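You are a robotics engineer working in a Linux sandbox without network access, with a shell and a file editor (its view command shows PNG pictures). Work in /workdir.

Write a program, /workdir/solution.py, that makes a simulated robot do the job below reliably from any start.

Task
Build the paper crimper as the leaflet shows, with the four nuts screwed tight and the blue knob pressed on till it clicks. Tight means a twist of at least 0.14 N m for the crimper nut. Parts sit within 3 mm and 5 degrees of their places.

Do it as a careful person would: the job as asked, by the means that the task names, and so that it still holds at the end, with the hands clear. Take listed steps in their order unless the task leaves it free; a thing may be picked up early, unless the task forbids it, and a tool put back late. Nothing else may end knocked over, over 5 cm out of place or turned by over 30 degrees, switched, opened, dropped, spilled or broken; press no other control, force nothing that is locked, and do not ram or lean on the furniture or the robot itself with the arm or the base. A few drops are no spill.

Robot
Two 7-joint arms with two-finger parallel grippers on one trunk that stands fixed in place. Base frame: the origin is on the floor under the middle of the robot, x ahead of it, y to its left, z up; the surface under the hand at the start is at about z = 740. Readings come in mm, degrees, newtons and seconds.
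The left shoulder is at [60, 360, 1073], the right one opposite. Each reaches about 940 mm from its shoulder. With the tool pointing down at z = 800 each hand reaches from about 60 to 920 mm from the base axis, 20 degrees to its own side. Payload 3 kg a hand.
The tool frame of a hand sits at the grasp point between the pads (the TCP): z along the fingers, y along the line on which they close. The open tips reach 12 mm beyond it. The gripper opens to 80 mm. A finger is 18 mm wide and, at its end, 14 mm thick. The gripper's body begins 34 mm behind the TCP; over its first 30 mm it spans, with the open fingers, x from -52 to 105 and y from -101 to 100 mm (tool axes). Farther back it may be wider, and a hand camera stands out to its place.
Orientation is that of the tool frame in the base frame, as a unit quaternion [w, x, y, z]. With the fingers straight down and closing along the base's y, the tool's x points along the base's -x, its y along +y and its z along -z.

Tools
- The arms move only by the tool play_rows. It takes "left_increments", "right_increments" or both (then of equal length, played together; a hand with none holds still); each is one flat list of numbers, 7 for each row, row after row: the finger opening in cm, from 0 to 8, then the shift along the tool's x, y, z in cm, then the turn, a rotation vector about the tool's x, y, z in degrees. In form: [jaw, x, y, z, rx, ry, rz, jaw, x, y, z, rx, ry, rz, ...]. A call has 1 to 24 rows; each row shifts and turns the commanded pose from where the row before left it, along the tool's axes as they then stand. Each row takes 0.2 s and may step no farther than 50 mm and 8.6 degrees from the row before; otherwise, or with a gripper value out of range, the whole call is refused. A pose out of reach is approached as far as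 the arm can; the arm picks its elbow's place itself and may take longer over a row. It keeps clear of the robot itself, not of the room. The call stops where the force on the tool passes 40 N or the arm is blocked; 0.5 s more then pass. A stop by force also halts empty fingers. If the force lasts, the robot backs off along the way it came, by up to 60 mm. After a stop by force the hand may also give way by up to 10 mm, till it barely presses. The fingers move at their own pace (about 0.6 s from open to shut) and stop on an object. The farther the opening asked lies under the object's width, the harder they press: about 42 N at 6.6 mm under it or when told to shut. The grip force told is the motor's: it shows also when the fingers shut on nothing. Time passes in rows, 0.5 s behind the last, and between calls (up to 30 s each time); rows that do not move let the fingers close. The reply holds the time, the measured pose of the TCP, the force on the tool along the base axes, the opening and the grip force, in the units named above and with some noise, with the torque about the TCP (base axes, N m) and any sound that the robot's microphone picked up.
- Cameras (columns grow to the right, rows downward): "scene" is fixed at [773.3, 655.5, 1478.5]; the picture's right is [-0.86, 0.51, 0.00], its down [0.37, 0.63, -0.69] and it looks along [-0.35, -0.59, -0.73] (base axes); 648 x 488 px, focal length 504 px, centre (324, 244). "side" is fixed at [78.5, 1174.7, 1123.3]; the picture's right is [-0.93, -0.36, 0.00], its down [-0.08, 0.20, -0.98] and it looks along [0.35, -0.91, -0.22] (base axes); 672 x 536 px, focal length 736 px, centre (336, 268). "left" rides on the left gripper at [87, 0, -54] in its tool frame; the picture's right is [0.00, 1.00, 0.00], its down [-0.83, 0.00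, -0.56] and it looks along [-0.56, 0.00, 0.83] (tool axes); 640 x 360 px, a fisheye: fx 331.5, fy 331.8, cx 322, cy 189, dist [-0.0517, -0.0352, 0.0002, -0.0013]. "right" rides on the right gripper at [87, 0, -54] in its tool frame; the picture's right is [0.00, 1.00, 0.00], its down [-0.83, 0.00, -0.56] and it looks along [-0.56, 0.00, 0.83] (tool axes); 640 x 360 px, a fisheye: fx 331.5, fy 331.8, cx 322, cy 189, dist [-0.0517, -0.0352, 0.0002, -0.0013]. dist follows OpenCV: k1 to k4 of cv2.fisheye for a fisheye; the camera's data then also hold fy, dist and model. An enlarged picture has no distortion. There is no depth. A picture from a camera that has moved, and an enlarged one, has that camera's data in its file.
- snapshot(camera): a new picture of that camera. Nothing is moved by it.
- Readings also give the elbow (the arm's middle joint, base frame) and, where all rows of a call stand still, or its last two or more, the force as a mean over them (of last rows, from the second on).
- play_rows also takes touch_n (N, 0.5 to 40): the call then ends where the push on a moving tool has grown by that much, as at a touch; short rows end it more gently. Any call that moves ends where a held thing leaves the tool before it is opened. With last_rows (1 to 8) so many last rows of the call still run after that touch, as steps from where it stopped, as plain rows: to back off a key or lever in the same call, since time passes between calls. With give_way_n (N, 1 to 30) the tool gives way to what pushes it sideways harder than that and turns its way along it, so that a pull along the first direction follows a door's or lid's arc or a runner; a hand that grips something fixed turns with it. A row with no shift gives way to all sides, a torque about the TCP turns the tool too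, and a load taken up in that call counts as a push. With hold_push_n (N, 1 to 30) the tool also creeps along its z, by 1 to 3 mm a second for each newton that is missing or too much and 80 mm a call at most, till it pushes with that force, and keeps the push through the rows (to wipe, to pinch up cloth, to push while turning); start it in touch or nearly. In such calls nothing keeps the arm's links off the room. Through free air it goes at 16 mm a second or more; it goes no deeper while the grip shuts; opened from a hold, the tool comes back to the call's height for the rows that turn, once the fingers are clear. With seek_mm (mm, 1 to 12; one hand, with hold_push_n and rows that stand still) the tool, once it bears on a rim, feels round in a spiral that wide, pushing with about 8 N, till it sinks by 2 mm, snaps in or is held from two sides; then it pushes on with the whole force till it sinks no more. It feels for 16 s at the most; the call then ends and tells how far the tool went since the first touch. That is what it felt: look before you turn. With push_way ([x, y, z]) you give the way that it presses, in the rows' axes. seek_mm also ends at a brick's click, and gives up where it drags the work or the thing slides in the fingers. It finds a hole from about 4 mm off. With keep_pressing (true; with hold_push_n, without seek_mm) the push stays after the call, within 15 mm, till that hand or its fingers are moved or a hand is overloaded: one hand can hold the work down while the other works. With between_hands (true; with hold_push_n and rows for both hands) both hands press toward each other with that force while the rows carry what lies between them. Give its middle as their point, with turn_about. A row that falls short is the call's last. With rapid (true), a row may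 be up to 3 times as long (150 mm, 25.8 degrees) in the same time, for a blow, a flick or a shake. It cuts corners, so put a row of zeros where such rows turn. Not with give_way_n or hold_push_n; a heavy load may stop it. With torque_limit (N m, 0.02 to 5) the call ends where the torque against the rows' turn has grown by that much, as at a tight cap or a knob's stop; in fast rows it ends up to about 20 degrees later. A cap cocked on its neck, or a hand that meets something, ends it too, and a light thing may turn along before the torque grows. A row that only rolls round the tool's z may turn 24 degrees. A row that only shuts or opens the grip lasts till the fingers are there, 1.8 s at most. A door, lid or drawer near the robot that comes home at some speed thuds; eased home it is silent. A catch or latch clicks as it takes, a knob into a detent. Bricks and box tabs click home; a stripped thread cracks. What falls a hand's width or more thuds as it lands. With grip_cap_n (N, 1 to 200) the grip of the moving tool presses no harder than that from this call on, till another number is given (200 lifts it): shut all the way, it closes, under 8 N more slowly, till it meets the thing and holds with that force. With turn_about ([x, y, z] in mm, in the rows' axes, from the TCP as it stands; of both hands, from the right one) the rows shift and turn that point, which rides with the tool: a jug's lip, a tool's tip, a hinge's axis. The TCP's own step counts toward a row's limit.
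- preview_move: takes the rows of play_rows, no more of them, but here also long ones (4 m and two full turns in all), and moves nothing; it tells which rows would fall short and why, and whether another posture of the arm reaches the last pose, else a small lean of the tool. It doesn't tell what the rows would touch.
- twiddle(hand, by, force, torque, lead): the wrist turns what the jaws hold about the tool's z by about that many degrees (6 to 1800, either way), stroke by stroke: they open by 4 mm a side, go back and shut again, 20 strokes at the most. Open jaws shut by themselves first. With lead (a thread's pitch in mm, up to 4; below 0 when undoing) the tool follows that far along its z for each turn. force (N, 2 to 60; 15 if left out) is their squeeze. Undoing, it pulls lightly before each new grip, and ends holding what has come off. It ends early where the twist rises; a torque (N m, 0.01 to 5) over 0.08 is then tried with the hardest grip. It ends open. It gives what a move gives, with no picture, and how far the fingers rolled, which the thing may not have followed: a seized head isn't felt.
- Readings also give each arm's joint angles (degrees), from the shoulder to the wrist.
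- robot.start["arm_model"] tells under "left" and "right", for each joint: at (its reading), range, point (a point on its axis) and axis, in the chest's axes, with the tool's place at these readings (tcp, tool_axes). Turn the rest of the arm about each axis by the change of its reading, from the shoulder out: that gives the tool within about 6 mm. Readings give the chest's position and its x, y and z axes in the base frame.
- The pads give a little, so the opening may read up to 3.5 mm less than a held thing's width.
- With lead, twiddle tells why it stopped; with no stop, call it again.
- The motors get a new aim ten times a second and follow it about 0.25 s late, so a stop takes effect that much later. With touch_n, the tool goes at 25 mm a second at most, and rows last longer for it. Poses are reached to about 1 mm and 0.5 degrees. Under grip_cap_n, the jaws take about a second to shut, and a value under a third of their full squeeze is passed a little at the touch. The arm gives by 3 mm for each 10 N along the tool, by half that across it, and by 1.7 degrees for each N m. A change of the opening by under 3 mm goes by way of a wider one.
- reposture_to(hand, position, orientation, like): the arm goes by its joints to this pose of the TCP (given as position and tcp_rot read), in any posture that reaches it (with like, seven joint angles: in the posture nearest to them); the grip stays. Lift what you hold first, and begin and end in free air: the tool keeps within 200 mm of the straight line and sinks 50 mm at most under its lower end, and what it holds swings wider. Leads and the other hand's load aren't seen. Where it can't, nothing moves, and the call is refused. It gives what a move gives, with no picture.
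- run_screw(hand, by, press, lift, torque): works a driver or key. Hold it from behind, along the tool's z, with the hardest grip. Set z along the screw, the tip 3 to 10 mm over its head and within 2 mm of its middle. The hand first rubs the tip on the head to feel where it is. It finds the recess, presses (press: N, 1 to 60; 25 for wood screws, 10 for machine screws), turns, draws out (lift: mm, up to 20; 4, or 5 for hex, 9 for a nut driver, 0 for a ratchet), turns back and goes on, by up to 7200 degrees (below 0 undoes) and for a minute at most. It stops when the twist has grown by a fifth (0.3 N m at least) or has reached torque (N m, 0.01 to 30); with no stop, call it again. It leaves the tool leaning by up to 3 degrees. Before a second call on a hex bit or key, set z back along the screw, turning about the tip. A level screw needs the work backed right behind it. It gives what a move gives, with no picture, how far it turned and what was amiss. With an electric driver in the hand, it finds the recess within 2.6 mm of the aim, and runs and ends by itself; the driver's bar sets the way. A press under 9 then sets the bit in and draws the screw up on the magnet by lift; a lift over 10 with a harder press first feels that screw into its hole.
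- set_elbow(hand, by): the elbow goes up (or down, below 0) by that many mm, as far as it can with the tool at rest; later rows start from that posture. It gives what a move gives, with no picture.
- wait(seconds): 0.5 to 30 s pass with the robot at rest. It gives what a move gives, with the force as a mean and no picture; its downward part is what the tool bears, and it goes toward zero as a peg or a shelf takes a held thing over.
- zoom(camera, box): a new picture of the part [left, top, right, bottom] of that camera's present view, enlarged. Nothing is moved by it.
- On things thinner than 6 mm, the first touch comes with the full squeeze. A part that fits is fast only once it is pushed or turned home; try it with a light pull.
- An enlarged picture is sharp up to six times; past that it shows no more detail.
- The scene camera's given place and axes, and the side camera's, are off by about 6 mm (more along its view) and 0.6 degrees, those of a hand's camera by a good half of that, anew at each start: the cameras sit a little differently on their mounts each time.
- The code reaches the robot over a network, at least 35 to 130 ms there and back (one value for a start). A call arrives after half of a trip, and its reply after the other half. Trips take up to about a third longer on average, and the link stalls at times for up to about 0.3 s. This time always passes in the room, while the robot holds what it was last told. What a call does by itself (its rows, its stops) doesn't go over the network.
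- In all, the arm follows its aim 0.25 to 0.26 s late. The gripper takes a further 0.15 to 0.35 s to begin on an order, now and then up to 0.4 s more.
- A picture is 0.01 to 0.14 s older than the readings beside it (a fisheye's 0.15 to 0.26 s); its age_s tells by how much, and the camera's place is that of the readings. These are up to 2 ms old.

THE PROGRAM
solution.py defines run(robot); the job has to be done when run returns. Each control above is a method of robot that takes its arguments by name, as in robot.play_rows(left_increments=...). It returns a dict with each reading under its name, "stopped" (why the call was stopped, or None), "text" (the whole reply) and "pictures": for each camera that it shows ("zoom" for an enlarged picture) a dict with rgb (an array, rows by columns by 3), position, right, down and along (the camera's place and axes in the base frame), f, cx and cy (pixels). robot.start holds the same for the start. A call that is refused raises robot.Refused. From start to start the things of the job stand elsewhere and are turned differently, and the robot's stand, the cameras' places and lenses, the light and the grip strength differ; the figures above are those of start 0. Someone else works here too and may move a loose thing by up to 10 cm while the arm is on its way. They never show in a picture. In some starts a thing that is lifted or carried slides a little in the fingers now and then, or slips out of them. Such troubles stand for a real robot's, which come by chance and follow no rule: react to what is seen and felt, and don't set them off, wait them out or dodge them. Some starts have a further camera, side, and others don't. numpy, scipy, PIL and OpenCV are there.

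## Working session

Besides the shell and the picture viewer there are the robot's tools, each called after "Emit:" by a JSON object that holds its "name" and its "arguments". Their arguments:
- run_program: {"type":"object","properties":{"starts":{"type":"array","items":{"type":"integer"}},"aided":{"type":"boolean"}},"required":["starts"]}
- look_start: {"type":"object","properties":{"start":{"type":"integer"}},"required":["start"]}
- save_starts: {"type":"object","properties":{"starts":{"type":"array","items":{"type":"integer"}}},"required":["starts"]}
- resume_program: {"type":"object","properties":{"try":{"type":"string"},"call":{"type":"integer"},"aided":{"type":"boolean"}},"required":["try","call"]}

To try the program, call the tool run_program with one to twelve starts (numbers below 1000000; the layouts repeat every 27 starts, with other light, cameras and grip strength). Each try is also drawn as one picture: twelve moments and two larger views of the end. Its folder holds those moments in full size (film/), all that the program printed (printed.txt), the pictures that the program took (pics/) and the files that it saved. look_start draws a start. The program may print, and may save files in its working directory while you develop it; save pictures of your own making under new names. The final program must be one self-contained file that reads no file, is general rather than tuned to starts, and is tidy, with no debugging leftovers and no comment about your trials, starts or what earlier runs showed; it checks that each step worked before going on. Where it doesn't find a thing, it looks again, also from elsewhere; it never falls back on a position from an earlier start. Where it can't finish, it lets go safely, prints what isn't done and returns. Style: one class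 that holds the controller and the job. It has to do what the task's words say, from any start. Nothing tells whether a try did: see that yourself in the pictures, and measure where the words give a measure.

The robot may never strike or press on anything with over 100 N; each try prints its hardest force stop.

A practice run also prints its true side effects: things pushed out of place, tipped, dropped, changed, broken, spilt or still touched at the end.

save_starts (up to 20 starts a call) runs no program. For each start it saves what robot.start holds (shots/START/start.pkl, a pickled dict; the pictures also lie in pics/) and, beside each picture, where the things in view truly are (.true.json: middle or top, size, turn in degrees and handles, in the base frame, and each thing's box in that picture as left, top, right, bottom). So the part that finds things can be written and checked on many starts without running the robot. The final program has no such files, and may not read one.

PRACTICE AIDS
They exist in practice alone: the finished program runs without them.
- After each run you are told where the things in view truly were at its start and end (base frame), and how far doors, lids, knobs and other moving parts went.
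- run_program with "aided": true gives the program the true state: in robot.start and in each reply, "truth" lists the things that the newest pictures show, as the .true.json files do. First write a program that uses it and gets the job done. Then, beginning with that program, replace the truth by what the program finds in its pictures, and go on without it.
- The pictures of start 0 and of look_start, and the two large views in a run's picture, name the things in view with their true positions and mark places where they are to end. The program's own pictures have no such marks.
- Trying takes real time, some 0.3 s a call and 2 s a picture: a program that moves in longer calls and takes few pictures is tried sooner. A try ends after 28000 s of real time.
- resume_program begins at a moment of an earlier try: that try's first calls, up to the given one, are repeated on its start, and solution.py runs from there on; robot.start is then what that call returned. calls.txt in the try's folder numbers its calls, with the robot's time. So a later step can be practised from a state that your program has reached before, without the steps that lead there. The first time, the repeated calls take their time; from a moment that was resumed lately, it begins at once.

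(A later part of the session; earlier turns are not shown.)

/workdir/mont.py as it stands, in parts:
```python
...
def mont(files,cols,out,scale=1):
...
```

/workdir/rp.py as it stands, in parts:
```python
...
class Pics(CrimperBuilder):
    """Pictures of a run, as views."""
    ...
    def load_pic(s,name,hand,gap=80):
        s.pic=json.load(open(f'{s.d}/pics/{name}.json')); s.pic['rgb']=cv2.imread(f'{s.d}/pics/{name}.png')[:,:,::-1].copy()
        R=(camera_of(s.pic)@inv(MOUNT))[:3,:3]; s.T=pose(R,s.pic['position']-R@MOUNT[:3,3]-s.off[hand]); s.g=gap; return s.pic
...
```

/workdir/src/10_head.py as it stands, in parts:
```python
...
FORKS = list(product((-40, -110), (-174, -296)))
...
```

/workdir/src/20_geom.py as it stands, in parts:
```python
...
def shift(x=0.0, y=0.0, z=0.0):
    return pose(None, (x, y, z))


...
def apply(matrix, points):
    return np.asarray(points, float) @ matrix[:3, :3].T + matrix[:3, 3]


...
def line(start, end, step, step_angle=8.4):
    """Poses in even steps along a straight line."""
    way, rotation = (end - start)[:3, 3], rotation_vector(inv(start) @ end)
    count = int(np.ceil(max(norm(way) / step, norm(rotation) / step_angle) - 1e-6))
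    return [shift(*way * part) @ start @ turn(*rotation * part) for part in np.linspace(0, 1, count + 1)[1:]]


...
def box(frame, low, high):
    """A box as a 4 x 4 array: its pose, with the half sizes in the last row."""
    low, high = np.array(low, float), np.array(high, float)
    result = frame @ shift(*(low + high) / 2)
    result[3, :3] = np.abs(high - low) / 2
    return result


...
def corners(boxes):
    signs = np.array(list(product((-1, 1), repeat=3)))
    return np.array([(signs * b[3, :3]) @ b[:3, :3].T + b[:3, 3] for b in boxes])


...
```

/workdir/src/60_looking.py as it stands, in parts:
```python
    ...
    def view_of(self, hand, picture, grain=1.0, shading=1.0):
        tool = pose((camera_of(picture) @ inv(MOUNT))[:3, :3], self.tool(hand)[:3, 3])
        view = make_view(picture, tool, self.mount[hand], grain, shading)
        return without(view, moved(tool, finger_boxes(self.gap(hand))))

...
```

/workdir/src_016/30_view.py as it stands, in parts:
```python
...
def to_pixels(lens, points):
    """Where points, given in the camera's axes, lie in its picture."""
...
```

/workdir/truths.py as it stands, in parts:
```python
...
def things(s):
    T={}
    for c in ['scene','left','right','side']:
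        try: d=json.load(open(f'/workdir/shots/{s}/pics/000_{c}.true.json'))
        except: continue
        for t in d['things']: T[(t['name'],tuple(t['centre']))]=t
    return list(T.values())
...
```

```bash
cd /workdir; cat t_knob.py; cat fk.sh; cat fake.py | head -150; cat lg.sh; cat sub.py; cat rp.py
```

```text
import glob,pickle,time
exec(''.join(open(f).read() for f in sorted(glob.glob('/workdir/src/[1-8]*.py'))))
np.set_printoptions(precision=1,suppress=True,linewidth=170)
d=pickle.load(open('shots/7/start.pkl','rb'))
b=CrimperBuilder(SimpleNamespace(start=d))
b.base=shift(446.6,-29.9,749.1)@turn(z=-1); b.board=shift(448.4,-30.1,749); b.leaflet=shift(613.7,-49.5,740)
for s in b.seats[:-1]:
    s.filled=True
    if s.kind==NUT: s.frame[2,3]=TIGHT_NUT_Z
seat=b.seats[-1]; things=b.fixed_things(); shape=HAND_BODY+finger_boxes(49)
for lean in (30,45,52,60,68,75,90):
  for back in (2,4.5,7):
    for tw in (-90,90):
        tool=b.base@tool_pose((0,-108,38),tw,(lean,0,0))@shift(z=-back)
        c=[(round(clearance([x],[t]),1),i,j) for i,x in enumerate(moved(tool,shape)) for j,t in enumerate(things)]
        print(lean,back,tw,[(float(a),i,j) for a,i,j in sorted(c)[:3]])
export OPENBLAS_NUM_THREADS=1; cd /workdir
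(python fake.py 0 1 2 3 4 5 6 7 8 9 10 11 12 13 2>&1 | grep -v "^The paper" > /tmp/fa.txt &  python fake.py 14 15 16 17 18 19 20 21 22 23 24 25 26 2>&1 | grep -v "^The paper" > /tmp/fb.txt; wait); cat /tmp/fa.txt /tmp/fb.txt
"""Offline dry run of planning and control flow: ideal arms, true poses."""
import sys,os,glob,time,pickle
os.makedirs('/tmp/fake',exist_ok=True); os.chdir('/tmp/fake'); sys.path.insert(0,'/workdir')
from truths import things
exec(''.join(open(f).read() for f in sorted(glob.glob('/workdir/src/[1-8]*.py'))))
KEEP=False; PROBE=False; SKIP_TIGHTEN=0; MAX_SETBACKS=8; MAX_T=1e9
exec(open('/workdir/dev.py').read())
KIND={'crimper nut':NUT,'winding knob':KNOB,**{k:k for k in BEARINGS+ROLLERS}}
os.chdir('/workdir'); from armsim import step as ik_step, Arm; os.chdir('/tmp/fake')
class Robot:
    class Refused(Exception): pass
    def __init__(s,n):
        s.start=pickle.load(open(f'/workdir/shots/{n}/start.pkl','rb')); s.s=dict(s.start); s.s['text']=''
        s.arm={h:Arm(s.start['arm_model'][h],np.array(s.start['chest position'])) for h in HANDS}
        s.q={h:np.array(s.start[h+'_joint angles']) for h in HANDS}
        s.wall=[t for t in things(n) if 'base' in t['name']][0]['centre'][1]-618; s.worst=(999,0); s.short=0; s.rep=0; s.dev=0; s.left=0; s.width=0; s.q4=0
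        for h in HANDS: s.put(h,s.q[h])
    def put(s,h,q):
        s.q[h]=q; p,R,P,A=s.arm[h].fk(q); s.s=dict(s.s)
        s.s[h+'_position']=list(p); s.s[h+'_tcp_rot']=list(np.roll(Rotation.from_matrix(R).as_quat(),1)); s.s[h+'_joint angles']=list(q); s.s[h+'_elbow']=list(P[3])
        if h=='right': s.worst=min(s.worst,(round(P[3][1]-s.wall-130),round(s.s['t'])))
        else: s.left=max(s.left,round(P[3][1]))
    def run(s,h,rows,real):
        q=s.q[h]; p,R,_,_=s.arm[h].fk(q); T=pose(R,p); short=[]
        for i,r in enumerate(np.reshape(rows,(-1,7))):
            if real and (norm(r[1:4])>5 or norm(r[4:])>8.6): raise s.Refused(str(r))
            n=int(max(1,np.ceil(norm(r[1:4])/5),np.ceil(norm(r[4:])/8.6)))
            for j in range(1,n+1):
                U=T@shift(*r[1:4]*10*j/n)@turn(*r[4:]*j/n); q,e=ik_step(s.arm[h],q,U[:3,3],U[:3,:3])
                if real: s.put(h,q)
            T=U
            if e>0.002: short.append(i+1)
        return short,q
    def play_rows(s,**k):
        for h in HANDS:
            if h+'_increments' in k:
                rows=np.reshape(k[h+'_increments'],(-1,7)); assert 1<=len(rows)<=24
                short,q=s.run(h,rows,True); s.s=dict(s.s); s.short+=bool(short)
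                s.s[h+'_finger_gap']=max(rows[-1][0]*10,s.width if rows[-1][0]==0 else 0)
                s.s['t']+=0.5+len(rows)*0.2
                s.s['text']='heard: snap' if k.get('touch_n',0)>10 else f'short {h} {short} {q}' if short else f'ELBOW {h} {q} {np.array(s.s[h+"_position"])}' if abs(q[2])>45 else ''
        return s.s
    def preview_move(s,**k):
        (key,rows),=k.items(); assert len(rows)<=24*7
        short,q=s.run(key[:-11],rows,False)
        return dict(s.s,text=f'fall short {short} of {len(rows)//7} {q}' if short else 'ok')
    def reposture_to(s,hand,position,orientation,like):
        R=Rotation.from_quat(np.roll(orientation,-1)).as_matrix(); a=s.arm[hand]
        q,e=ik_step(a,np.clip(like,*a.lim.T),np.array(position),R)
        if e>0.001: raise s.Refused('no posture')
        dev=round(norm(a.fk((q+s.q[hand])/2)[0]-position)); s.dev=max(s.dev,dev); s.rep+=1; tx=f'DEV {dev} {hand} {np.array(position)} {s.q[hand]} {q}' if dev>8 else ''
        s.put(hand,q); s.s['t']+=1.8; s.s['text']=tx; return s.s
    def twiddle(s,hand,**k):
        q=s.q[hand].copy(); q[6]=np.random.choice([-205,115,0]); s.put(hand,q)
        return dict(s.s,text='rose to the torque')
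def truth_frame(t):
    k=KIND[t['name']]; c=np.array(t['centre'])
    if k in BEARINGS: return shift(*c)@turn(z=t['yaw']+90)@turn(x=t['tilt'])
    if k in ROLLERS: return shift(*c+(0,13*(k==DRIVE),0))@turn(x=-90)
    return shift(*c)@turn(z=t['yaw'])@turn(x=t['tilt'])
class Fake(Dev):
    def survey(s):
        s.log('survey')
        if s.base is not None: return
        T=things(s.n); g=lambda n:[t for t in T if n in t['name']][0]
        s.base=shift(*g('base')['centre'][:2],749); s.board=s.base.copy(); s.leaflet=shift(s.base[0,3]+168,g('leaflet')['centre'][1],740)
        s.parts=[SimpleNamespace(kind=KIND[t['name']],frame=truth_frame(t)) for t in T if t['name'] in KIND]
        s.sightings=[SimpleNamespace(kind=p.kind,frame=shift(*p.frame[:2,3],762)@turn(z=heading(p.frame) if p.kind not in ROLLERS else 90),score=.9) for p in s.parts]
    def calibrate(s,hand):
        s.level[hand]=749; middle=apply(s.base,(0,0,POST_TOP)); ahead = azimuth(hand, middle)
        for distance, twist, swing, aside in CALIBRATION_STOPS:
            stop = facing(middle, distance, ahead + twist, apply(turn(z=ahead), swing), 27) @ shift(y=aside)
            if s.reaches(hand,stop): s.travel(hand,stop)
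            else: s.log('cal stop unreachable',hand,distance,twist)
    def measure(s,hand,kind,guess,spread,axes=np.eye(4),hidden=()):
        return SimpleNamespace(frame=guess.copy(),score=.8,view=SimpleNamespace(tool=s.tool(hand)))
    def inspect(s,x):
        kind=x.kind; span = max(HALF[kind]) + 18 + 20 * (kind in ROLLERS)
        hand,stops=s.viewpoints(x.frame[:3,3],span,s.misses_at(x))
        if hand is None: s.log('NO VIEWPOINT'); return None
        for st in stops: s.travel(hand,st)
        s.cur=min((p for p in s.parts if p.kind==kind),key=lambda p:apart(p.frame,x.frame))
        s.log(' inspect',kind,s.cur.frame[:3,3],'lean',round(lean_of(s.cur.frame[:3,2])),hand)
        return s.cur.frame.copy()
    def pick(s,hold): s.robot.r.width=hold.width; super().pick(hold)
    def let_go(s): s.cur.frame=s.tool(s.held.hand)@s.held.part; super().let_go()
    def put_down(s,frame):
        super().put_down(frame); f=frame; s.spots+=1
        s.cur.frame=f
        if s.cur.kind not in ROLLERS and lean_of(f[:3,2])<25: s.cur.frame=shift(*f[:2,3],749+HALF[s.cur.kind][2])@turn(z=heading(f))
for n in map(int,sys.argv[1:]):
    _LOG=open(f'/tmp/fake/log{n}.txt','w')
    d=Fake(_Proxy(Robot(n))); d.n=n; d.spots=0; t0=time.time()
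    try: d.build()
    except KeyboardInterrupt: pass
    print(n,'setbacks',getattr(d,'setbacks',0),'done',sum(x.done for x in d.seats),'spots',d.spots,'t',round(d.robot.t),'calls',d.robot.n,'cpu',round(time.time()-t0),'wall',d.robot.r.worst,'left',d.robot.r.left,'short',d.robot.r.short,'rep',d.robot.r.rep,'dev',d.robot.r.dev,flush=True)
#!/bin/bash
# lg.sh run start [from to]
awk -v a=${3:-0} -v b=${4:-99999} '{n=substr($0,2,4)+0; if(n>=a&&n<=b)print}' /workdir/runs/$1_start$2/log.txt | grep -v -e "joints allow" -e "feel True" | sed 's/the force on the tool changed by as much as was asked.* at \[/touch at [/; s/  */ /g' | cut -c1-200
def sub(p,*pairs):
    s=open(p).read()
    for a,b in zip(pairs[::2],pairs[1::2]):
        assert s.count(a)==1,(p,a,s.count(a)); s=s.replace(a,b)
    open(p,'w').write(s)
"""Offline replay of logged measurements."""
import pickle,glob,os,time,sys,json
exec(''.join(open(f).read() for f in sorted(glob.glob('/workdir/src/[1-8]*.py'))))
from mont import mont
np.set_printoptions(precision=1,suppress=True,linewidth=200)
NAMES={NUT:"crimper nut",KNOB:"winding knob",BASE:"crimper base"}
class M(CrimperBuilder):
    def __init__(s,f):
        s.m=m=SimpleNamespace(**pickle.load(open(f,'rb'))); s.f=f
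        s.pic=dict(m.pic,rgb=cv2.imdecode(m.png,1)); s.mount={m.hand:m.mount}
    def tool(s,h): return s.m.tool
    def gap(s,h): return s.m.gap
    def picture(s,h,points=None): return s.pic
    def redo(s,guess=None,spread=None):
        m=s.m; return s.measure(m.hand,m.kind,m.guess if guess is None else guess,m.spread if spread is None else spread,m.axes,m.hidden)
    def err(s,frame):
        m=s.m; p=apply(frame,(0,0,49 if m.kind==BASE else -13 if m.kind==DRIVE else 0))
        c=[t for t in m.truth if t['name']==NAMES.get(m.kind,m.kind)]
        if not c: return np.full(3,np.nan),{}
        t=min(c,key=lambda t:norm(t['centre']-p)); return p-t['centre'],t
def draw(v,kind,frame,txt='',size=500,rgb=None):
    im=np.exp(v.features@inv(FEATURE_MIX*np.float32([SHADING.get(kind,1),1,1])))-15
    im=np.uint8(255*(np.clip(im,0,255)/255)**.6*(.6+.4*v.open[...,None]))[:,:,::-1]
    k=size/max(im.shape[:2]); im=cv2.resize(im,None,fx=k,fy=k).copy()
    px,ac,sh=outline(MODELS[kind],v,frame[None])
    for p,a in zip(px[0][sh[0]],ac[0][sh[0]]):
        t=a[::-1]*(1,-1)*2
        cv2.line(im,tuple(map(int,((p+.5)*k-t)*16-8)),tuple(map(int,((p+.5)*k+t)*16-8)),(0,255,0),1,cv2.LINE_AA,4)
    cv2.putText(im,txt,(3,14),0,0.45,(255,255,255),1,cv2.LINE_AA)
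    return im
class Pics(CrimperBuilder):
    """Pictures of a run, as views."""
    def __init__(s,d):
        s.d=d; s.mount={}; s.off={}
        for f in sorted(glob.glob(d+'/m*.pkl')):
            m=pickle.load(open(f,'rb')); s.mount[m['hand']]=m['mount']; s.off[m['hand']]=m['pic']['position']-(m['tool']@MOUNT)[:3,3]; s.truth=m['truth']
    def load_pic(s,name,hand,gap=80):
        s.pic=json.load(open(f'{s.d}/pics/{name}.json')); s.pic['rgb']=cv2.imread(f'{s.d}/pics/{name}.png')[:,:,::-1].copy()
        R=(camera_of(s.pic)@inv(MOUNT))[:3,:3]; s.T=pose(R,s.pic['position']-R@MOUNT[:3,3]-s.off[hand]); s.g=gap; return s.pic
    def tool(s,h): return s.T
    def gap(s,h): return s.g
    def picture(s,h,points=None): return s.pic
```

```bash
cd /workdir; for s in 2 7 24; do echo == $s; grep -n "STEP fill knob" runs/018_start$s/log.txt | head -1; awk '/STEP fill knob/{f=1} f' runs/018_start$s/log.txt | cut -c1-230 | head -48; done
```

```text
== 2
343:[ 797 1471.7] STEP fill knob cpu 100 wall 3185
[ 797 1471.7] STEP fill knob cpu 100 wall 3185
[ 811 1486.0]    lying score 0.53 off 5.7
[ 811 1486.0]  inspect knob [415. -79.] sc 1.00 -> [414.4 -72.5 766.5] head -4.8 lean 2.0 | err [-0.6 -0.5  2.5] tyaw 85.0 ttilt 0
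[ 811 1486.0]  choose none 0.0s
[ 811 1486.0]  choose none 48.1s
[ 816 1521.0]  choose left w 40 cost 1.47 pick [ 412.2  -77.2  778.9 -109.    42.7  -16.9    0. ] place [437.1 182.  776.5 -82.2 -30.6  11.1   0. ] SPOT 1.2s
[ 820 1528.4]    stopped: stopped in row 2 (left hand): the force on the tool passed its limit a at [413.5 -78.6 857. ] F [-0.4 -1.1  3.2]
[ 820 1528.4] SETBACK the left hand did not get where it was sent
[ 820 1528.4] STEP fill knob cpu 154 wall 3310
[ 821 1531.0]    text play_rows stops so far: 1, the hardest at 42 N
[ 822 1534.2]    text play_rows stops so far: 1, the hardest at 42 N
[ 823 1536.6]    text reposture_to stops so far: 1, the hardest at 42 N
[ 825 1538.9]    text play_rows stops so far: 1, the hardest at 42 N
[ 826 1540.1]    text reposture_to stops so far: 1, the hardest at 42 N
[ 827 1540.9]    text play_rows stops so far: 1, the hardest at 42 N
[ 828 1541.7]    text play_rows stops so far: 1, the hardest at 42 N
[ 831 1543.4]    text play_rows stops so far: 1, the hardest at 42 N
[ 832 1544.2]    text play_rows stops so far: 1, the hardest at 42 N
[ 833 1544.9]    text play_rows stops so far: 1, the hardest at 42 N
[ 835 1544.9]    lying score 0.54 off 6.3
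[ 835 1544.9]  inspect knob [415. -79.] sc 1.00 -> [414.2 -72.4 766.4] head -4.7 lean 2.0 | err [-0.8 -0.4  2.4] tyaw 85.0 ttilt 0
[ 835 1544.9]  choose none 0.0s
[ 835 1544.9]  choose none 46.5s
[ 836 1577.5]    text play_rows stops so far: 1, the hardest at 42 N
[ 837 1578.8]    text reposture_to stops so far: 1, the hardest at 42 N
[ 838 1580.0]    text play_rows stops so far: 1, the hardest at 42 N
[ 840 1580.0]  choose left w 40 cost 1.81 pick [ 412.1  -77.2  778.8 -109.    42.9  -16.8    0. ] place [437.1 182.  776.5 -82.2 -30.6  11.1   0. ] SPOT 2.3s
[ 841 1582.5]    text play_rows stops so far: 1, the hardest at 42 N
[ 842 1583.9]    text reposture_to stops so far: 1, the hardest at 42 N
[ 843 1586.2]    text play_rows stops so far: 1, the hardest at 42 N
[ 844 1587.9]    text reposture_to stops so far: 1, the hardest at 42 N
[ 845 1589.1]    stopped: stopped in row 2 (left hand): the force on the tool passed its limit a at [412.8 -78.7 857.5] F [-1.3  1.2  4.6]
[ 845 1589.1] SETBACK the left hand did not get where it was sent
[ 845 1589.1] STEP fill knob cpu 207 wall 3436
[ 846 1592.6]    text play_rows stops so far: 2, the hardest at 42 N
[ 847 1595.7]    text play_rows stops so far: 2, the hardest at 42 N
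[ 848 1598.1]    text reposture_to stops so far: 2, the hardest at 42 N
[ 850 1600.4]    text play_rows stops so far: 2, the hardest at 42 N
[ 851 1601.6]    text reposture_to stops so far: 2, the hardest at 42 N
[ 852 1602.4]    text play_rows stops so far: 2, the hardest at 42 N
[ 853 1603.2]    text play_rows stops so far: 2, the hardest at 42 N
[ 856 1604.9]    text play_rows stops so far: 2, the hardest at 42 N
[ 857 1605.7]    text play_rows stops so far: 2, the hardest at 42 N
[ 858 1606.4]    text play_rows stops so far: 2, the hardest at 42 N
[ 860 1606.4]    lying score 0.52 off 5.7
[ 860 1606.4]  inspect knob [415. -79.] sc 1.00 -> [414.4 -72.4 766.4] head -4.8 lean 2.0 | err [-0.6 -0.4  2.4] tyaw 85.0 ttilt 0
[ 860 1606.4]  choose none 0.1s
[ 860 1606.4]  choose none 36.9s
== 7
350:[ 829 1571.2] STEP fill knob cpu 102 wall 3167
[ 829 1571.2] STEP fill knob cpu 102 wall 3167
[ 843 1586.2]    lying score 0.52 off 4.5
[ 843 1586.2]  inspect knob [567. -23.] sc 1.00 -> [556.3 -16.6 766.1] head -13.7 lean 2.2 | err [-0.7  0.4  2.1] tyaw 166.0 ttilt 0
[ 843 1586.2]  choose none 0.0s
[ 843 1586.2]  choose none 42.3s
[ 843 1586.2]  choose none 0.1s
[ 843 1586.2]  choose none 0.1s
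[ 847 1622.2]  choose left w 40 cost 0.17 pick [556.5 -16.7 775.5   1.4   0.4  12.9  -0. ] place [438.6 166.8 773.9 -75.   14.5   3.9  -0. ] SPOT 0.3s
[ 853 1629.9]   measure left knob sc 0.10 d [-0.1  0.1 -0. ] r [ 0.   0.  -0.4] -> [556.3 -16.5 766.1] head -14.1 lean 2.2 | err [-12.7  96.5   2.1] tyaw 164.0 ttilt 0
[ 854 1629.9] SETBACK the knob is no longer where it was
[ 854 1629.9] STEP fill knob cpu 151 wall 3293
[ 866 1643.9]  inspect knob [563. -19.] sc 1.00 -> None
[ 876 1650.7]    lying score 0.56 off 4.4
[ 876 1650.7]  inspect knob [ 575. -115.] sc 0.99 -> [ 568.3 -112.4  765.6] head -15.5 lean 2.0 | err [-0.7  0.6  1.6] tyaw 164.0 ttilt 0
[ 876 1650.7]  choose none 0.0s
[ 876 1650.7]  choose none 46.5s
[ 876 1650.7]  choose none 3.2s
[ 876 1650.7]  choose none 0.2s
[ 878 1650.7]  choose right w 40 cost 0.01 pick [ 568.  -112.5  775.1   29.5    0.6   -1.9    0. ] place [438.5 167.3 773.9 165.   -0.    0.    0. ] SPOT 0.3s
[ 882 1684.7]   measure right knob sc 0.79 d [-0.8 -1.1  0.9] r [-0.4  0.9 -0.5] -> [ 567.5 -113.5  766.6] head -16.0 lean 1.0 | err [-1.5 -0.5  2.6] tyaw 164.0 ttilt 0
[ 884 1688.5]    feel True off [ 0.3  0.3 -0.6] rot [ 0.  -0.3 -0.1] F [-0.3 -0.3 -0.2]
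[ 885 1689.9]    feel True off [-1.  -0.1  0. ] rot [ 0.4 -0.1 -0.1] F [ 0.3 -0.9  1.2]
[ 888 1693.5]  picked gap 40.5
[ 897 1708.5]    stopped: stopped in row 12 (right hand): the force on the tool changed by as mu at [439.7 166.4 776.3] F [-0.2  0.8  0.5]
[ 897 1708.5]    feel False off [ 0.3 -0.7  6.3] rot [-0.2 -0.1 -0.1] F [-0.2  0.8  0.5]
[ 897 1708.5]  let_go gap 40.3 part [438.8 166.6 766.7] head 119.9 lean 0.3 | err [ 1.8 -0.4  1.7] tyaw -61.0 ttilt 2
[ 913 1727.5]    lying score 0.64 off 6.7
[ 913 1727.5]  inspect knob [438.5 167.3] sc 1.10 -> [437.  166.6 766.5] head -0.6 lean 1.8 | err [-1.  -0.4  2.5] tyaw -61.0 ttilt 0
[ 913 1727.5]  choose none 0.1s
[ 913 1727.5]  choose none 24.4s
[ 913 1727.5]  choose none 5.5s
[ 913 1727.5]  choose none 0.4s
[ 915 1727.5]  choose left w 40 cost 0.03 pick [ 436.7  166.6  776.  -105.6    0.2   -1.8    0. ] place [ 438.5  167.3  773.9 -105.    -0.     0.     0. ] SPOT 0.5s
[ 919 1763.6]   measure left knob sc 0.79 d [1.4 1.8 0.7] r [-0.9  1.6  0.1] -> [438.5 168.4 767.2] head -0.4 lean 0.7 | err [0.5 1.4 3.2] tyaw -61.0 ttilt 0
[ 921 1766.8]    feel True off [-0.7  0.5 -0.2] rot [-0.3 -0.4 -0.1] F [-0.8  0.6 -0.8]
[ 922 1768.2]    feel True off [ 0.  -0.7  0.6] rot [ 0.3 -0.2 -0. ] F [ 0.  -0.8  0. ]
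[ 925 1771.6]  picked gap 40.1
[ 929 1777.7]    stopped: stopped in row 13 (left hand): the force on the tool changed by as muc at [440.9 166.5 777.3] F [ 0.1  0.  -0.4]
[ 929 1777.7]    feel False off [ 2.5 -0.3  6.8] rot [-0.2 -0.1 -0.1] F [ 0.1  0.  -0.4]
[ 929 1777.7]  let_go gap 40.1 part [441.1 167.  767.2] head -0.1 lean 0.2 | err [1.1 3.  2.2] tyaw -60.0 ttilt 1
[ 941 1789.5]    lying score 0.59 off 5.1
[ 941 1789.5]  inspect knob [438.5 167.3] sc 1.10 -> [439.6 164.4 765.9] head -0.0 lean 1.8 | err [-0.4  0.4  1.9] tyaw -60.0 ttilt 0
[ 941 1789.5]  choose none 0.1s
[ 941 1789.5]  choose none 28.0s
[ 941 1789.5]  choose none 5.4s
[ 941 1789.5]  choose none 0.4s
[ 943 1789.5]  choose left w 40 cost 0.03 pick [439.3 164.4 775.4 -45.    0.2  -1.8   0. ] place [438.5 167.3 773.9 -45.   -0.    0.    0. ] SPOT 0.4s
[ 946 1823.2]   measure left knob sc 0.81 d [-1.   1.2  1. ] r [-0.6  0.8  0.1] -> [438.6 165.6 766.9] head 0.0 lean 1.0 | err [-1.4  1.6  2.9] tyaw -60.0 ttilt 0
== 24
332:[ 786 1464.1] STEP fill knob cpu 96 wall 2841
[ 786 1464.1] STEP fill knob cpu 96 wall 2841
[ 796 1470.3]    lying score 0.51 off 6.1
[ 796 1470.3]  inspect knob [ 415. -159.] sc 1.00 -> [ 406.3 -154.2  766. ] head -16.0 lean 1.9 | err [-0.7 -0.2  2. ] tyaw -16.0 ttilt 0
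[ 796 1470.3]  choose none 0.2s
[ 798 1470.3]  choose right w 40 cost 0.07 pick [ 406.  -154.2  775.5   -0.9    0.3   -1.8    0. ] place [426.2  71.2 773.7 105.3   0.    0.   -0. ] SPOT 0.6s
[ 801 1476.1]   measure right knob sc 0.08 d [0.6 0.3 0.1] r [ 0.1 -0.2 -0.4] -> [ 406.9 -153.9  766.1] head -16.3 lean 2.0 | err [32.9 64.1  2.1] tyaw -14.0 ttilt 0
[ 802 1476.1] SETBACK the knob is no longer where it was
[ 802 1476.1] STEP fill knob cpu 100 wall 2870
[ 811 1481.7]  inspect knob [ 415. -159.] sc 1.00 -> None
[ 821 1487.7]    lying score 0.51 off 4.8
[ 821 1487.7]  inspect knob [ 379. -219.] sc 1.00 -> [ 372.8 -217.4  766.1] head 16.4 lean 1.3 | err [-1.2  0.6  2.1] tyaw -14.0 ttilt 0
[ 823 1487.7]  choose right w 40 cost 0.95 pick [ 372.6 -218.5  775.3   91.7   30.7   -0.3    0. ] place [ 496.7 -239.3  787.7  -90.7   60.    -0.8    0. ] seat 0.2s
[ 827 1496.7]   measure right knob sc 0.72 d [ 0.8 -1.8 -0.9] r [-0.   0.8  0.1] -> [ 373.6 -219.2  765.1] head 16.5 lean 0.7 | err [-0.4 -1.2  1.1] tyaw -14.0 ttilt 0
[ 829 1499.8]    feel True off [-0.2  0.3  1.4] rot [ 0.2 -0.2 -0.2] F [-0.3  0.5 -0.6]
[ 830 1501.4]    feel True off [ 1.3  0.7 -1.6] rot [-0.2  0.3 -0.2] F [0.2 0.6 0.3]
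[ 833 1504.7]  picked gap 40.0
[ 841 1515.6]   measure right base sc 0.48 d [-0.5 -0.1  0.1] r [ 0.  -0.  -0.1] -> [ 497.6 -129.6  748.8] head -0.9 lean 0.0 | err [ 0.6  0.4 -0.2] tyaw -91.0 ttilt 0
[ 842 1515.6]   measure right knob sc 0.79 d [ 0.   0.7 -1.3] r [-0.1 -0.   0.1] -> [ 496.4 -254.3  880.2] head 179.3 lean 90.0 | err [ 0.4 -0.3  0.2] tyaw 179.0 ttilt 91
[ 843 1519.2]    stopped: stopped in row 7 (right hand): the force on the tool passed its limit  at [ 500.5 -268.7  803.6] F [-0.1  0.7  4.6]
[ 844 1521.5]    text play_rows stops so far: 1, the hardest at 45 N
[ 845 1523.5]    text play_rows stops so far: 1, the hardest at 45 N
[ 846 1524.7]    text reposture_to stops so far: 1, the hardest at 45 N
[ 847 1525.4]    text play_rows stops so far: 1, the hardest at 45 N
[ 848 1528.9]    stopped: stopped in row 15 (left hand): the force on the tool changed by as muc at [498.8 -45.5 792.9] F [-0.1  0.2  0.7]
[ 849 1529.9]    stopped: stopped in row 2 (right hand): the force on the tool changed by as muc at [ 499.4 -268.4  803.1] F [ 1.2 -0.2  0.6]
[ 849 1529.9]    feel False off [ 3.8 -6.9 14.7] rot [ 0.8 -0.3  0.5] F [ 1.2 -0.2  0.6]
[ 849 1529.9]  let_go gap 0.0 part [ 499.5 -260.   801.5] head 179.4 lean 90.8 | err [ 3.5 -1.  32.5] tyaw 180.0 ttilt 90
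[ 850 1531.5]    text play_rows stops so far: 1, the hardest at 45 N
[ 851 1532.3]    text play_rows stops so far: 1, the hardest at 45 N
[ 852 1533.0]    text play_rows stops so far: 1, the hardest at 45 N
[ 853 1534.0]    text play_rows stops so far: 1, the hardest at 45 N
[ 854 1535.5]    text play_rows stops so far: 1, the hardest at 45 N
[ 855 1535.5]   measure right knob sc 0.12 d [ 0.1  1.2 -0. ] r [ 0.1 -0.6 -0.3] -> [ 496.1 -230.9  786.7] head -1.2 lean 90.1 | err [ 0.1 28.1 17.7] tyaw 180.0 ttilt 90
[ 856 1535.5]   measure right knob sc 0.27 d [ 0.3 -3.4 -0. ] r [-0.   5.4  0.5] -> [ 496.2 -243.5  786.7] head -0.3 lean 89.9 | err [ 0.2 15.5 17.7] tyaw 180.0 ttilt 90
[ 857 1535.5]   measure right knob sc 0.27 d [ 0.4  4.6 -0. ] r [-0.2  5.9  0.5] -> [ 496.2 -243.5  786.6] head -0.3 lean 89.8 | err [ 0.2 15.5 17.6] tyaw 180.0 ttilt 90
[ 858 1539.0]    text play_rows stops so far: 1, the hardest at 45 N
[ 859 1541.0]    text play_rows stops so far: 1, the hardest at 45 N
[ 860 1542.2]    text reposture_to stops so far: 1, the hardest at 45 N
[ 861 1544.4]    text play_rows stops so far: 1, the hardest at 45 N
[ 862 1546.6]    text play_rows stops so far: 1, the hardest at 45 N
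[ 863 1547.4]    text play_rows stops so far: 1, the hardest at 45 N
[ 864 1547.4]   measure right base sc 0.56 d [-0.   0.3 -0.1] r [-0.  -0.   0.1] -> [ 497.6 -129.3  748.6] head -0.8 lean 0.0 | err [ 0.6  0.7 -0.4] tyaw -91.0 ttilt 0
[ 865 1547.4]   measure right knob sc 0.18 d [-0.   1.9 -0. ] r [ 0.4 -0.9 -0.1] -> [ 496.2 -229.9  786.7] head -1.1 lean 90.5 | err [ 0.2 29.1 17.7] tyaw 180.0 ttilt 90
[ 866 1547.4]   measure right knob sc 0.16 d [ 0.2 12.   0. ] r [0.7 1.7 0.2] -> [ 496.2 -227.8  786.7] head -0.7 lean 90.7 | err [ 0.2 31.2 17.7] tyaw 180.0 ttilt 90
[ 867 1547.4]   measure right knob sc 0.25 d [0.7 1.9 0.4] r [ 0.5 -5.7 -0.4] -> [ 496.7 -245.9  787.1] head -1.4 lean 90.6 | err [ 0.7 13.1 18.1] tyaw 180.0 ttilt 90
[ 868 1550.8]    text play_rows stops so far: 1, the hardest at 45 N
[ 869 1551.5]    text play_rows stops so far: 1, the hardest at 45 N
[ 870 1551.5]   measure right base sc 0.56 d [-0.5 -0.6  0. ] r [-0.  0. -0.] -> [ 497.1 -130.   748.7] head -0.8 lean 0.0 | err [ 0.1  0.  -0.3] tyaw -91.0 ttilt 0
```

```bash
cd /workdir; cat truths.py; python - <<'E'
from truths import things
import numpy as np
for n in range(27):
    T=things(n); b=[t for t in T if 'base' in t['name']][0]; c=np.array(b['centre'])
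    f=lambda nm:' '.join('(%4.0f %4.0f %3.0f t%s)'%(*(np.array(t['centre'])-[c[0],c[1],749]),t.get('tilt')) for t in T if nm in t['name'])
    print(n,c[:2],b['yaw'],'K',f('knob'),'N',f('nut'))
E
ls runs/018_start24/ | head -20; ls runs/018_start24/film
```

```text
import json,numpy as np
def things(s):
    T={}
    for c in ['scene','left','right','side']:
        try: d=json.load(open(f'/workdir/shots/{s}/pics/000_{c}.true.json'))
        except: continue
        for t in d['things']: T[(t['name'],tuple(t['centre']))]=t
    return list(T.values())
if __name__=='__main__':
  for s in range(27):
    T=things(s); g=lambda n:[t for t in T if n in t['name']][0]
    b=np.array(g('base')['centre'])
    P=[t for t in T if t['name'] in('lower bearing','middle bearing','bearing cap','crimper nut','winding knob')]
    def pts(t):
        a=np.radians(t['yaw']+90);c=np.array(t['centre'][:2])
        if 'bearing' in t['name']: return c+np.outer(np.linspace(-27,27,10),[np.cos(a),np.sin(a)]),8
        return c[None],t['size'][0]/2
    m=min((np.linalg.norm(pts(p)[0][:,None]-pts(q)[0],axis=2).min()-pts(p)[1]-pts(q)[1]) for i,p in enumerate(P) for q in P[:i])
    print(s,len(P),b,'mingap %.0f'%m,'drive',np.array(g('drive')['centre'])-b,g('drive')['yaw'],'top',np.array(g('top r')['centre'])-b,g('top r')['yaw'],'knob',np.array(g('knob')['centre'])-b,'board',(np.array(g('board')['centre'])-b)[:2],'leaf',(np.array(g('leaf')['centre'])-b)[:2],g('leaf')['yaw'])
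0 [548. -80.] -90.0 K (  89 -122  15 t0) N ( 110  291   7 t0) (-121  391   1 t90) (   1  126   7 t0) (-138  -14   7 t0)
1 [548.  20.] -90.0 K (  90  -81  15 t0) N (-131  420  -2 t0) ( -40  321   7 t0) (-128  299   7 t0) ( -16  399  -2 t0)
2 [498. -30.] -90.0 K ( -83  -42  15 t0) N (   2  110   7 t0) ( 238  263  -2 t0) ( 130   13   7 t0) (-155   57   7 t0)
3 [448. -30.] -90.0 K ( 120  -78  15 t0) N ( 154  366   7 t0) (-122   76   7 t0) ( 121  240   7 t0) (-107  143   7 t0)
4 [548. -80.] -90.0 K (  79 -238  15 t0) N (-185  205  -2 t0) ( -44  144   7 t0) (-171   85  -2 t0) ( -22  361   7 t0)
5 [548. -80.] -90.0 K (-116  -95  15 t0) N ( -39  273   7 t0) ( 141  352   7 t0) ( -96  299   7 t0) ( 125  255   7 t0)
6 [ 598. -180.] -90.0 K (-113  -70  15 t0) N ( -91  350   7 t0) (  38  264   7 t0) (-184   71  -2 t0) ( -96  414  -2 t0)
7 [448. -30.] -90.0 K ( 109   13  15 t0) N (  66  442  -2 t0) (-182  117  -2 t0) ( -65  379   1 t54) (  18 -120   7 t0)
8 [648. -30.] -90.0 K (  38 -258  15 t0) N (-132  455  -2 t0) ( -92  142   7 t0) (   6  157   7 t0) ( 153  285   7 t0)
9 [ 498. -180.] -90.0 K (  13 -239  15 t0) N ( 129   39   7 t0) (-172  410  -2 t0) (-152  321   7 t0) (-105  294   7 t0)
10 [448. -30.] -90.0 K ( 122  -60  15 t0) N ( -26  125   7 t0) ( 134  401  -2 t0) ( -86  -50   7 t0) ( 121   47   7 t0)
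11 [448. -80.] -90.0 K ( -95 -122  15 t0) N ( 131  245   7 t0) (  32  281   7 t0) (  83   48   7 t0) (  58  468  -2 t0)
12 [448. -30.] -90.0 K (  54 -255  15 t0) N ( 100    6   7 t0) (  55  241   7 t0) ( 236  276  -2 t0) ( -51  452  -2 t0)
13 [448. -30.] -90.0 K ( 105   55  15 t0) N (-159  225   7 t0) ( -21  255   7 t0) (  91  -97   7 t0) (  73  127   7 t0)
14 [448. -30.] -90.0 K ( 111 -231  15 t0) N (  94  259   7 t0) (-141  447  -2 t0) (-181  190  -2 t0) ( 137  115   7 t0)
15 [448. -30.] -90.0 K ( 114 -279  15 t0) N (  89  400  -2 t0) (-120  129   7 t0) ( -91  430  -2 t0) (  87   19   7 t0)
16 [448. -30.] -90.0 K (-173 -260   6 t0) N (  27  176   7 t0) (-143  170   7 t0) ( -80  324   7 t0) ( 117  252   7 t0)
17 [598. -30.] -90.0 K ( 103   31  15 t0) N ( -33  115   7 t0) ( -25  290   7 t0) ( 119  222   7 t0) ( -85   63   7 t0)
18 [498. -30.] -90.0 K ( -20  125  15 t0) N ( -85   57   7 t0) (   9  220   7 t0) ( -54  268   7 t0) ( 205  246  -2 t0)
19 [ 548. -180.] -90.0 K ( 109 -275  15 t0) N ( 103  294   7 t0) (  36  110   7 t0) ( 103   34   7 t0) ( -73  -85   7 t0)
20 [498. -80.] -90.0 K (-159 -172  15 t0) N (-106  132   7 t0) ( -94  427  -2 t0) ( 123  301   7 t0) (-147  442  -2 t0)
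21 [448. -80.] -90.0 K ( 126 -159  15 t0) N ( -88   71   7 t0) ( 118  300   7 t0) (  94   82   7 t0) (  73 -111   7 t0)
22 [ 498. -130.] -90.0 K ( 110 -148  15 t0) N ( -42  408  -2 t0) (-141  114   7 t0) ( 114   47   7 t0) (-158  297   7 t0)
23 [ 598. -130.] -90.0 K (  26 -152  15 t0) N (  45  365   7 t0) (-148  270   7 t0) (   6  215   7 t0) (  97  430  -2 t0)
24 [ 498. -130.] -90.0 K ( -91  -24  15 t0) N (  18  382  -2 t0) (-122  110   7 t0) (  15  445  -2 t0) ( 127  156   7 t0)
25 [ 598. -130.] -90.0 K ( 128 -261  15 t0) N (-108  101   7 t0) ( -90  208   7 t0) ( 157  264   7 t0) (   5  438  -2 t0)
26 [ 498. -130.] -90.0 K (  59 -247  15 t0) N (  79  -23   7 t0) (-109  282   7 t0) (  29  328   7 t0) (-112  109   7 t0)
calls.pkl
calls.txt
film
film.png
i0117.pkl
i0156.pkl
i0203.pkl
i0245.pkl
i0284.pkl
i0331.pkl
i0374.pkl
i0423.pkl
i0469.pkl
i0552.pkl
i0636.pkl
i0714.pkl
i0796.pkl
i0821.pkl
i0918.pkl
i0928.pkl
00_0s.png
01_54s.png
02_112s.png
03_180s.png
04_278s.png
05_425s.png
06_751s.png
07_1017s.png
08_1344s.png
09_1658s.png
10_2156s.png
11_2628s.png
```

```bash
cd /workdir; ls runs/018_start24/pics | tail -60 | tr '\n' ' '; ls runs/018_start7/pics | tail -70 | tr '\n' ' '; cat mont.py
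```

```text
916_zoom.json 916_zoom.png 917_zoom.json 917_zoom.png 924_zoom.json 924_zoom.png 925_zoom.json 925_zoom.png 926_zoom.json 926_zoom.png 927_zoom.json 927_zoom.png 930_zoom.json 930_zoom.png 931_zoom.json 931_zoom.png 932_zoom.json 932_zoom.png 933_zoom.json 933_zoom.png 937_zoom.json 937_zoom.png 938_zoom.json 938_zoom.png 939_zoom.json 939_zoom.png 940_zoom.json 940_zoom.png 944_right.json 944_right.png 947_right.json 947_right.png 953_left.json 953_left.png 957_left.json 957_left.png 962_left.json 962_left.png 965_left.json 965_left.png 973_right.json 973_right.png 974_zoom.json 974_zoom.png 978_right.json 978_right.png 979_zoom.json 979_zoom.png 984_right.json 984_right.png 985_zoom.json 985_zoom.png 988_right.json 988_right.png 989_zoom.json 989_zoom.png 992_right.json 992_right.png 996_right.json 996_right.png 813_left.json 813_left.png 814_zoom.json 814_zoom.png 821_zoom.json 821_zoom.png 835_left.json 835_left.png 836_zoom.json 836_zoom.png 845_left.json 845_left.png 846_zoom.json 846_zoom.png 860_zoom.json 860_zoom.png 861_zoom.json 861_zoom.png 876_zoom.json 876_zoom.png 877_zoom.json 877_zoom.png 888_zoom.json 888_zoom.png 889_zoom.json 889_zoom.png 898_right.json 898_right.png 899_zoom.json 899_zoom.png 902_right.json 902_right.png 903_zoom.json 903_zoom.png 913_zoom.json 913_zoom.png 914_left.json 914_left.png 921_right.json 921_right.png 922_zoom.json 922_zoom.png 925_right.json 925_right.png 926_zoom.json 926_zoom.png 930_right.json 930_right.png 931_zoom.json 931_zoom.png 936_right.json 936_right.png 937_zoom.json 937_zoom.png 943_zoom.json 943_zoom.png 968_left.json 968_left.png 969_zoom.json 969_zoom.png 973_left.json 973_left.png 974_zoom.json 974_zoom.png 981_zoom.json 981_zoom.png 998_left.json 998_left.png 999_zoom.json 999_zoom.png import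 sys,cv2,numpy as np
def mont(files,cols,out,scale=1):
    ims=[cv2.imread(f) if isinstance(f,str) else f for f in files]
    ims=[i for i in ims if i is not None]
    if scale!=1: ims=[cv2.resize(i,None,fx=scale,fy=scale,interpolation=cv2.INTER_AREA if scale<1 else cv2.INTER_CUBIC) for i in ims]
    h=max(i.shape[0] for i in ims);w=max(i.shape[1] for i in ims)
    rows=(len(ims)+cols-1)//cols
    M=np.zeros((rows*h,cols*w,3),np.uint8)
    for k,i in enumerate(ims):
        M[k//cols*h:k//cols*h+i.shape[0],k%cols*w:k%cols*w+i.shape[1]]=i
    cv2.imwrite(out,M)
if __name__=='__main__':
    mont(sys.argv[4:],int(sys.argv[2]),sys.argv[1],float(sys.argv[3]))
```

```bash
cd /workdir; R=runs/018_start24/pics; python - <<'E'
import cv2
from mont import mont
R='runs/018_start24/pics/'
ims=[cv2.imread(R+n) for n in ('944_right.png','947_right.png','973_right.png','978_right.png')]
mont(ims,2,'v/a.png',1.2)
E
```

```text
(no output)
```

View /workdir/v/a.png

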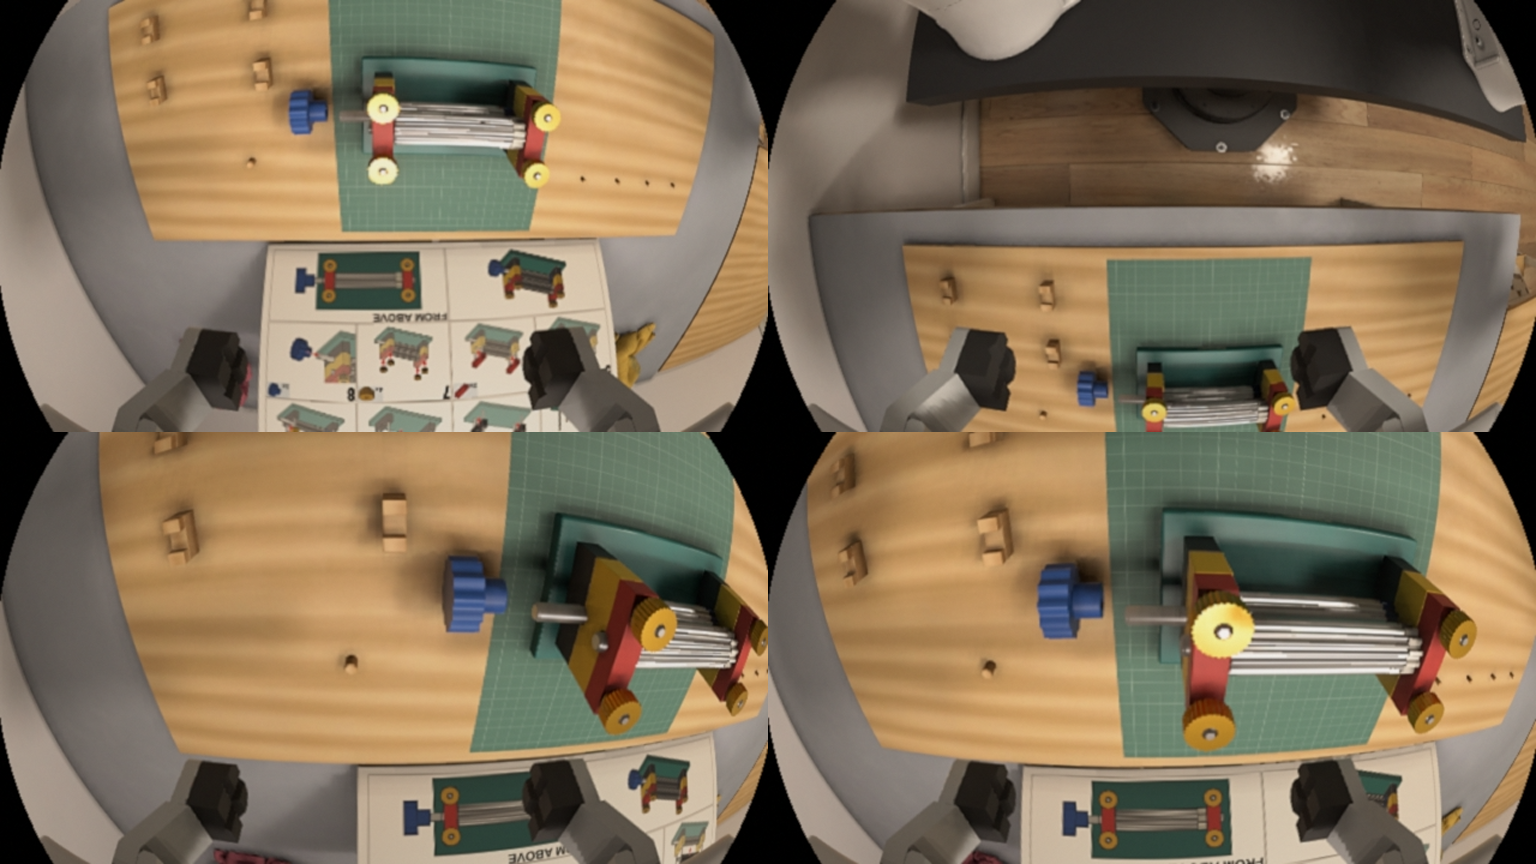

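```bash
cd /workdir; cat > t_peg.py <<'E'
from rp import *
P=Pics('runs/018_start24')
board=shift(498,-130,749)
ims=[]
for name,hand in (('973_right','right'),('978_right','right'),('992_right','right'),('996_right','right')):
    pic=P.load_pic(name,hand); v=P.view_of(hand,pic)
    print(name,apply(inv(board),v.camera[:3,3]))
    xs,ys=np.meshgrid(np.arange(100,-140,-0.4),np.arange(-110,-330,-0.4),indexing='ij')
    pts=apply(board,np.dstack([xs,ys,0*xs]))
    px=to_pixels(v.lens,apply(inv(v.camera),pts))
    im=cv2.remap(pic['rgb'][:,:,::-1].copy(),np.float32(px),None,cv2.INTER_CUBIC)
    for x in range(-120,101,20): cv2.line(im,(0,int((100-x)/.4)),(8,int((100-x)/.4)),(255,255,255)); cv2.putText(im,str(x),(10,int((100-x)/.4)+4),0,.4,(0,0,0))
    for y in range(-120,-330,-20): cv2.line(im,(int((-110-y)/.4),0),(int((-110-y)/.4),8),(255,255,255)); cv2.putText(im,str(y),(int((-110-y)/.4)-18,22),0,.4,(0,0,0))
    for b in [box(board,(x-16,y-8,0),(x+16,y+8,22)) for x,y in FORKS]:
        c=corners([b])[0]; cam=v.camera[:3,3]; g=cam+(c-cam)*((749-cam[2])/(c[:,2:]-cam[2])); g=apply(inv(board),g)
        q=np.c_[(-110-g[:,1])/.4,(100-g[:,0])/.4]
        for p in q: cv2.circle(im,tuple(map(int,p)),2,(255,0,0),-1)
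    ims.append(im)
mont(ims[:2],2,'v/a.png',1.3)
E
python t_peg.py
```

```text
973_right [ -93.8 -178.1  212.7]
978_right [-96.3 -86.7 213.6]
992_right [ -25.1 -239.2  362.4]
996_right [-157.4 -238.5  395.1]
```

View /workdir/v/a.png

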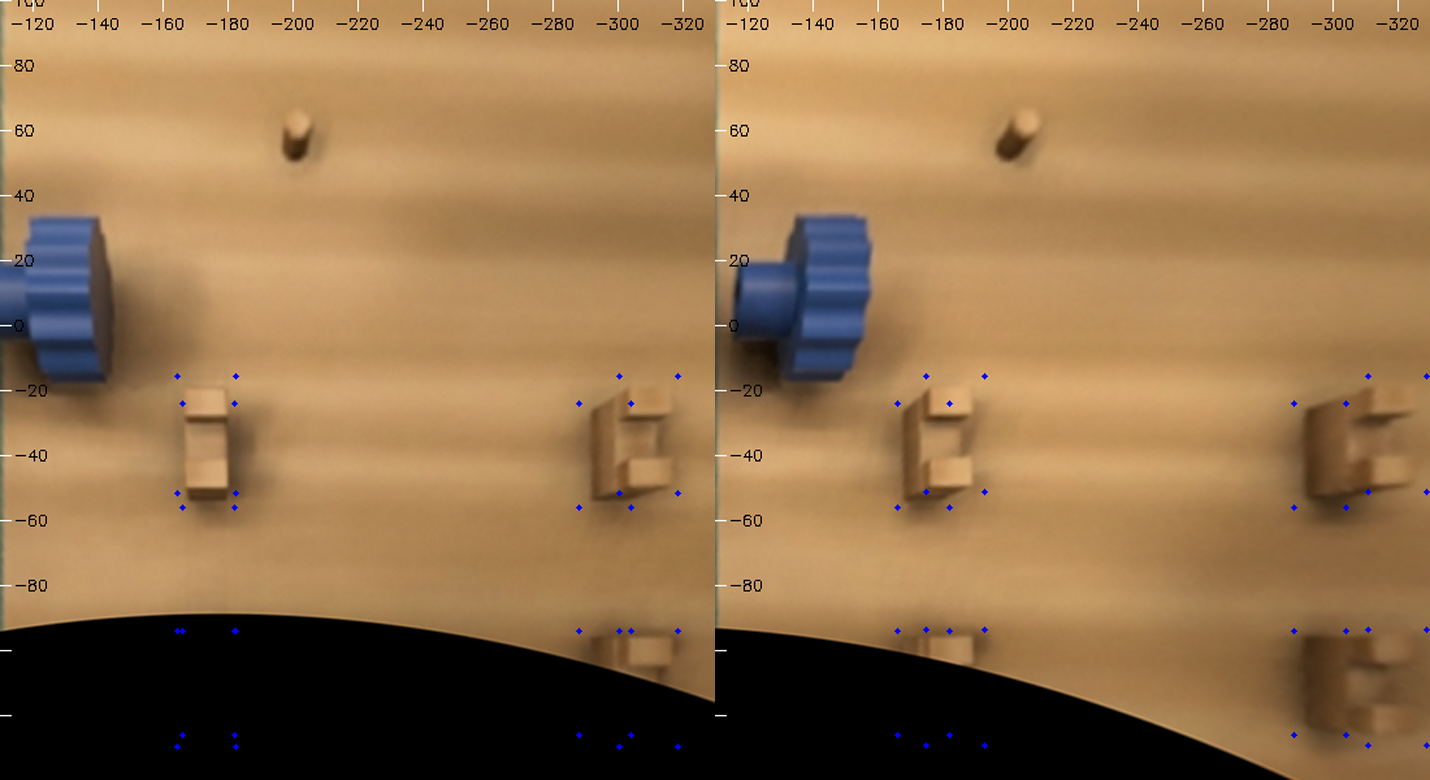

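```bash
cd /workdir; cat > t_peg.py <<'E'
from rp import *
ims=[]
for run,board,names in (('018_start7',shift(448,-30,749),('914_left','968_left')),):
  P=Pics('runs/'+run)
  for name in names:
    hand='left'
    pic=P.load_pic(name,hand); v=P.view_of(hand,pic)
    print(name,apply(inv(board),v.camera[:3,3]))
    xs,ys=np.meshgrid(np.arange(130,10,-0.4),np.arange(330,110,-0.4),indexing='ij')
    pts=apply(board,np.dstack([xs,ys,0*xs]))
    px=to_pixels(v.lens,apply(inv(v.camera),pts))
    im=cv2.remap(pic['rgb'][:,:,::-1].copy(),np.float32(px),None,cv2.INTER_CUBIC)
    for x in range(20,130,10): cv2.line(im,(0,int((130-x)/.4)),(8,int((130-x)/.4)),(255,255,255)); cv2.putText(im,str(x),(10,int((130-x)/.4)+4),0,.4,(0,0,0))
    for y in range(120,330,20): cv2.line(im,(int((330-y)/.4),0),(int((330-y)/.4),8),(255,255,255)); cv2.putText(im,str(y),(int((330-y)/.4)-12,22),0,.4,(0,0,0))
    ims.append(im)
mont(ims[:2],2,'v/a.png',1.3)
E
python t_peg.py
```

```text
914_left [ 31.8  11.  151.6]
968_left [-113.4  244.4  215.7]
```

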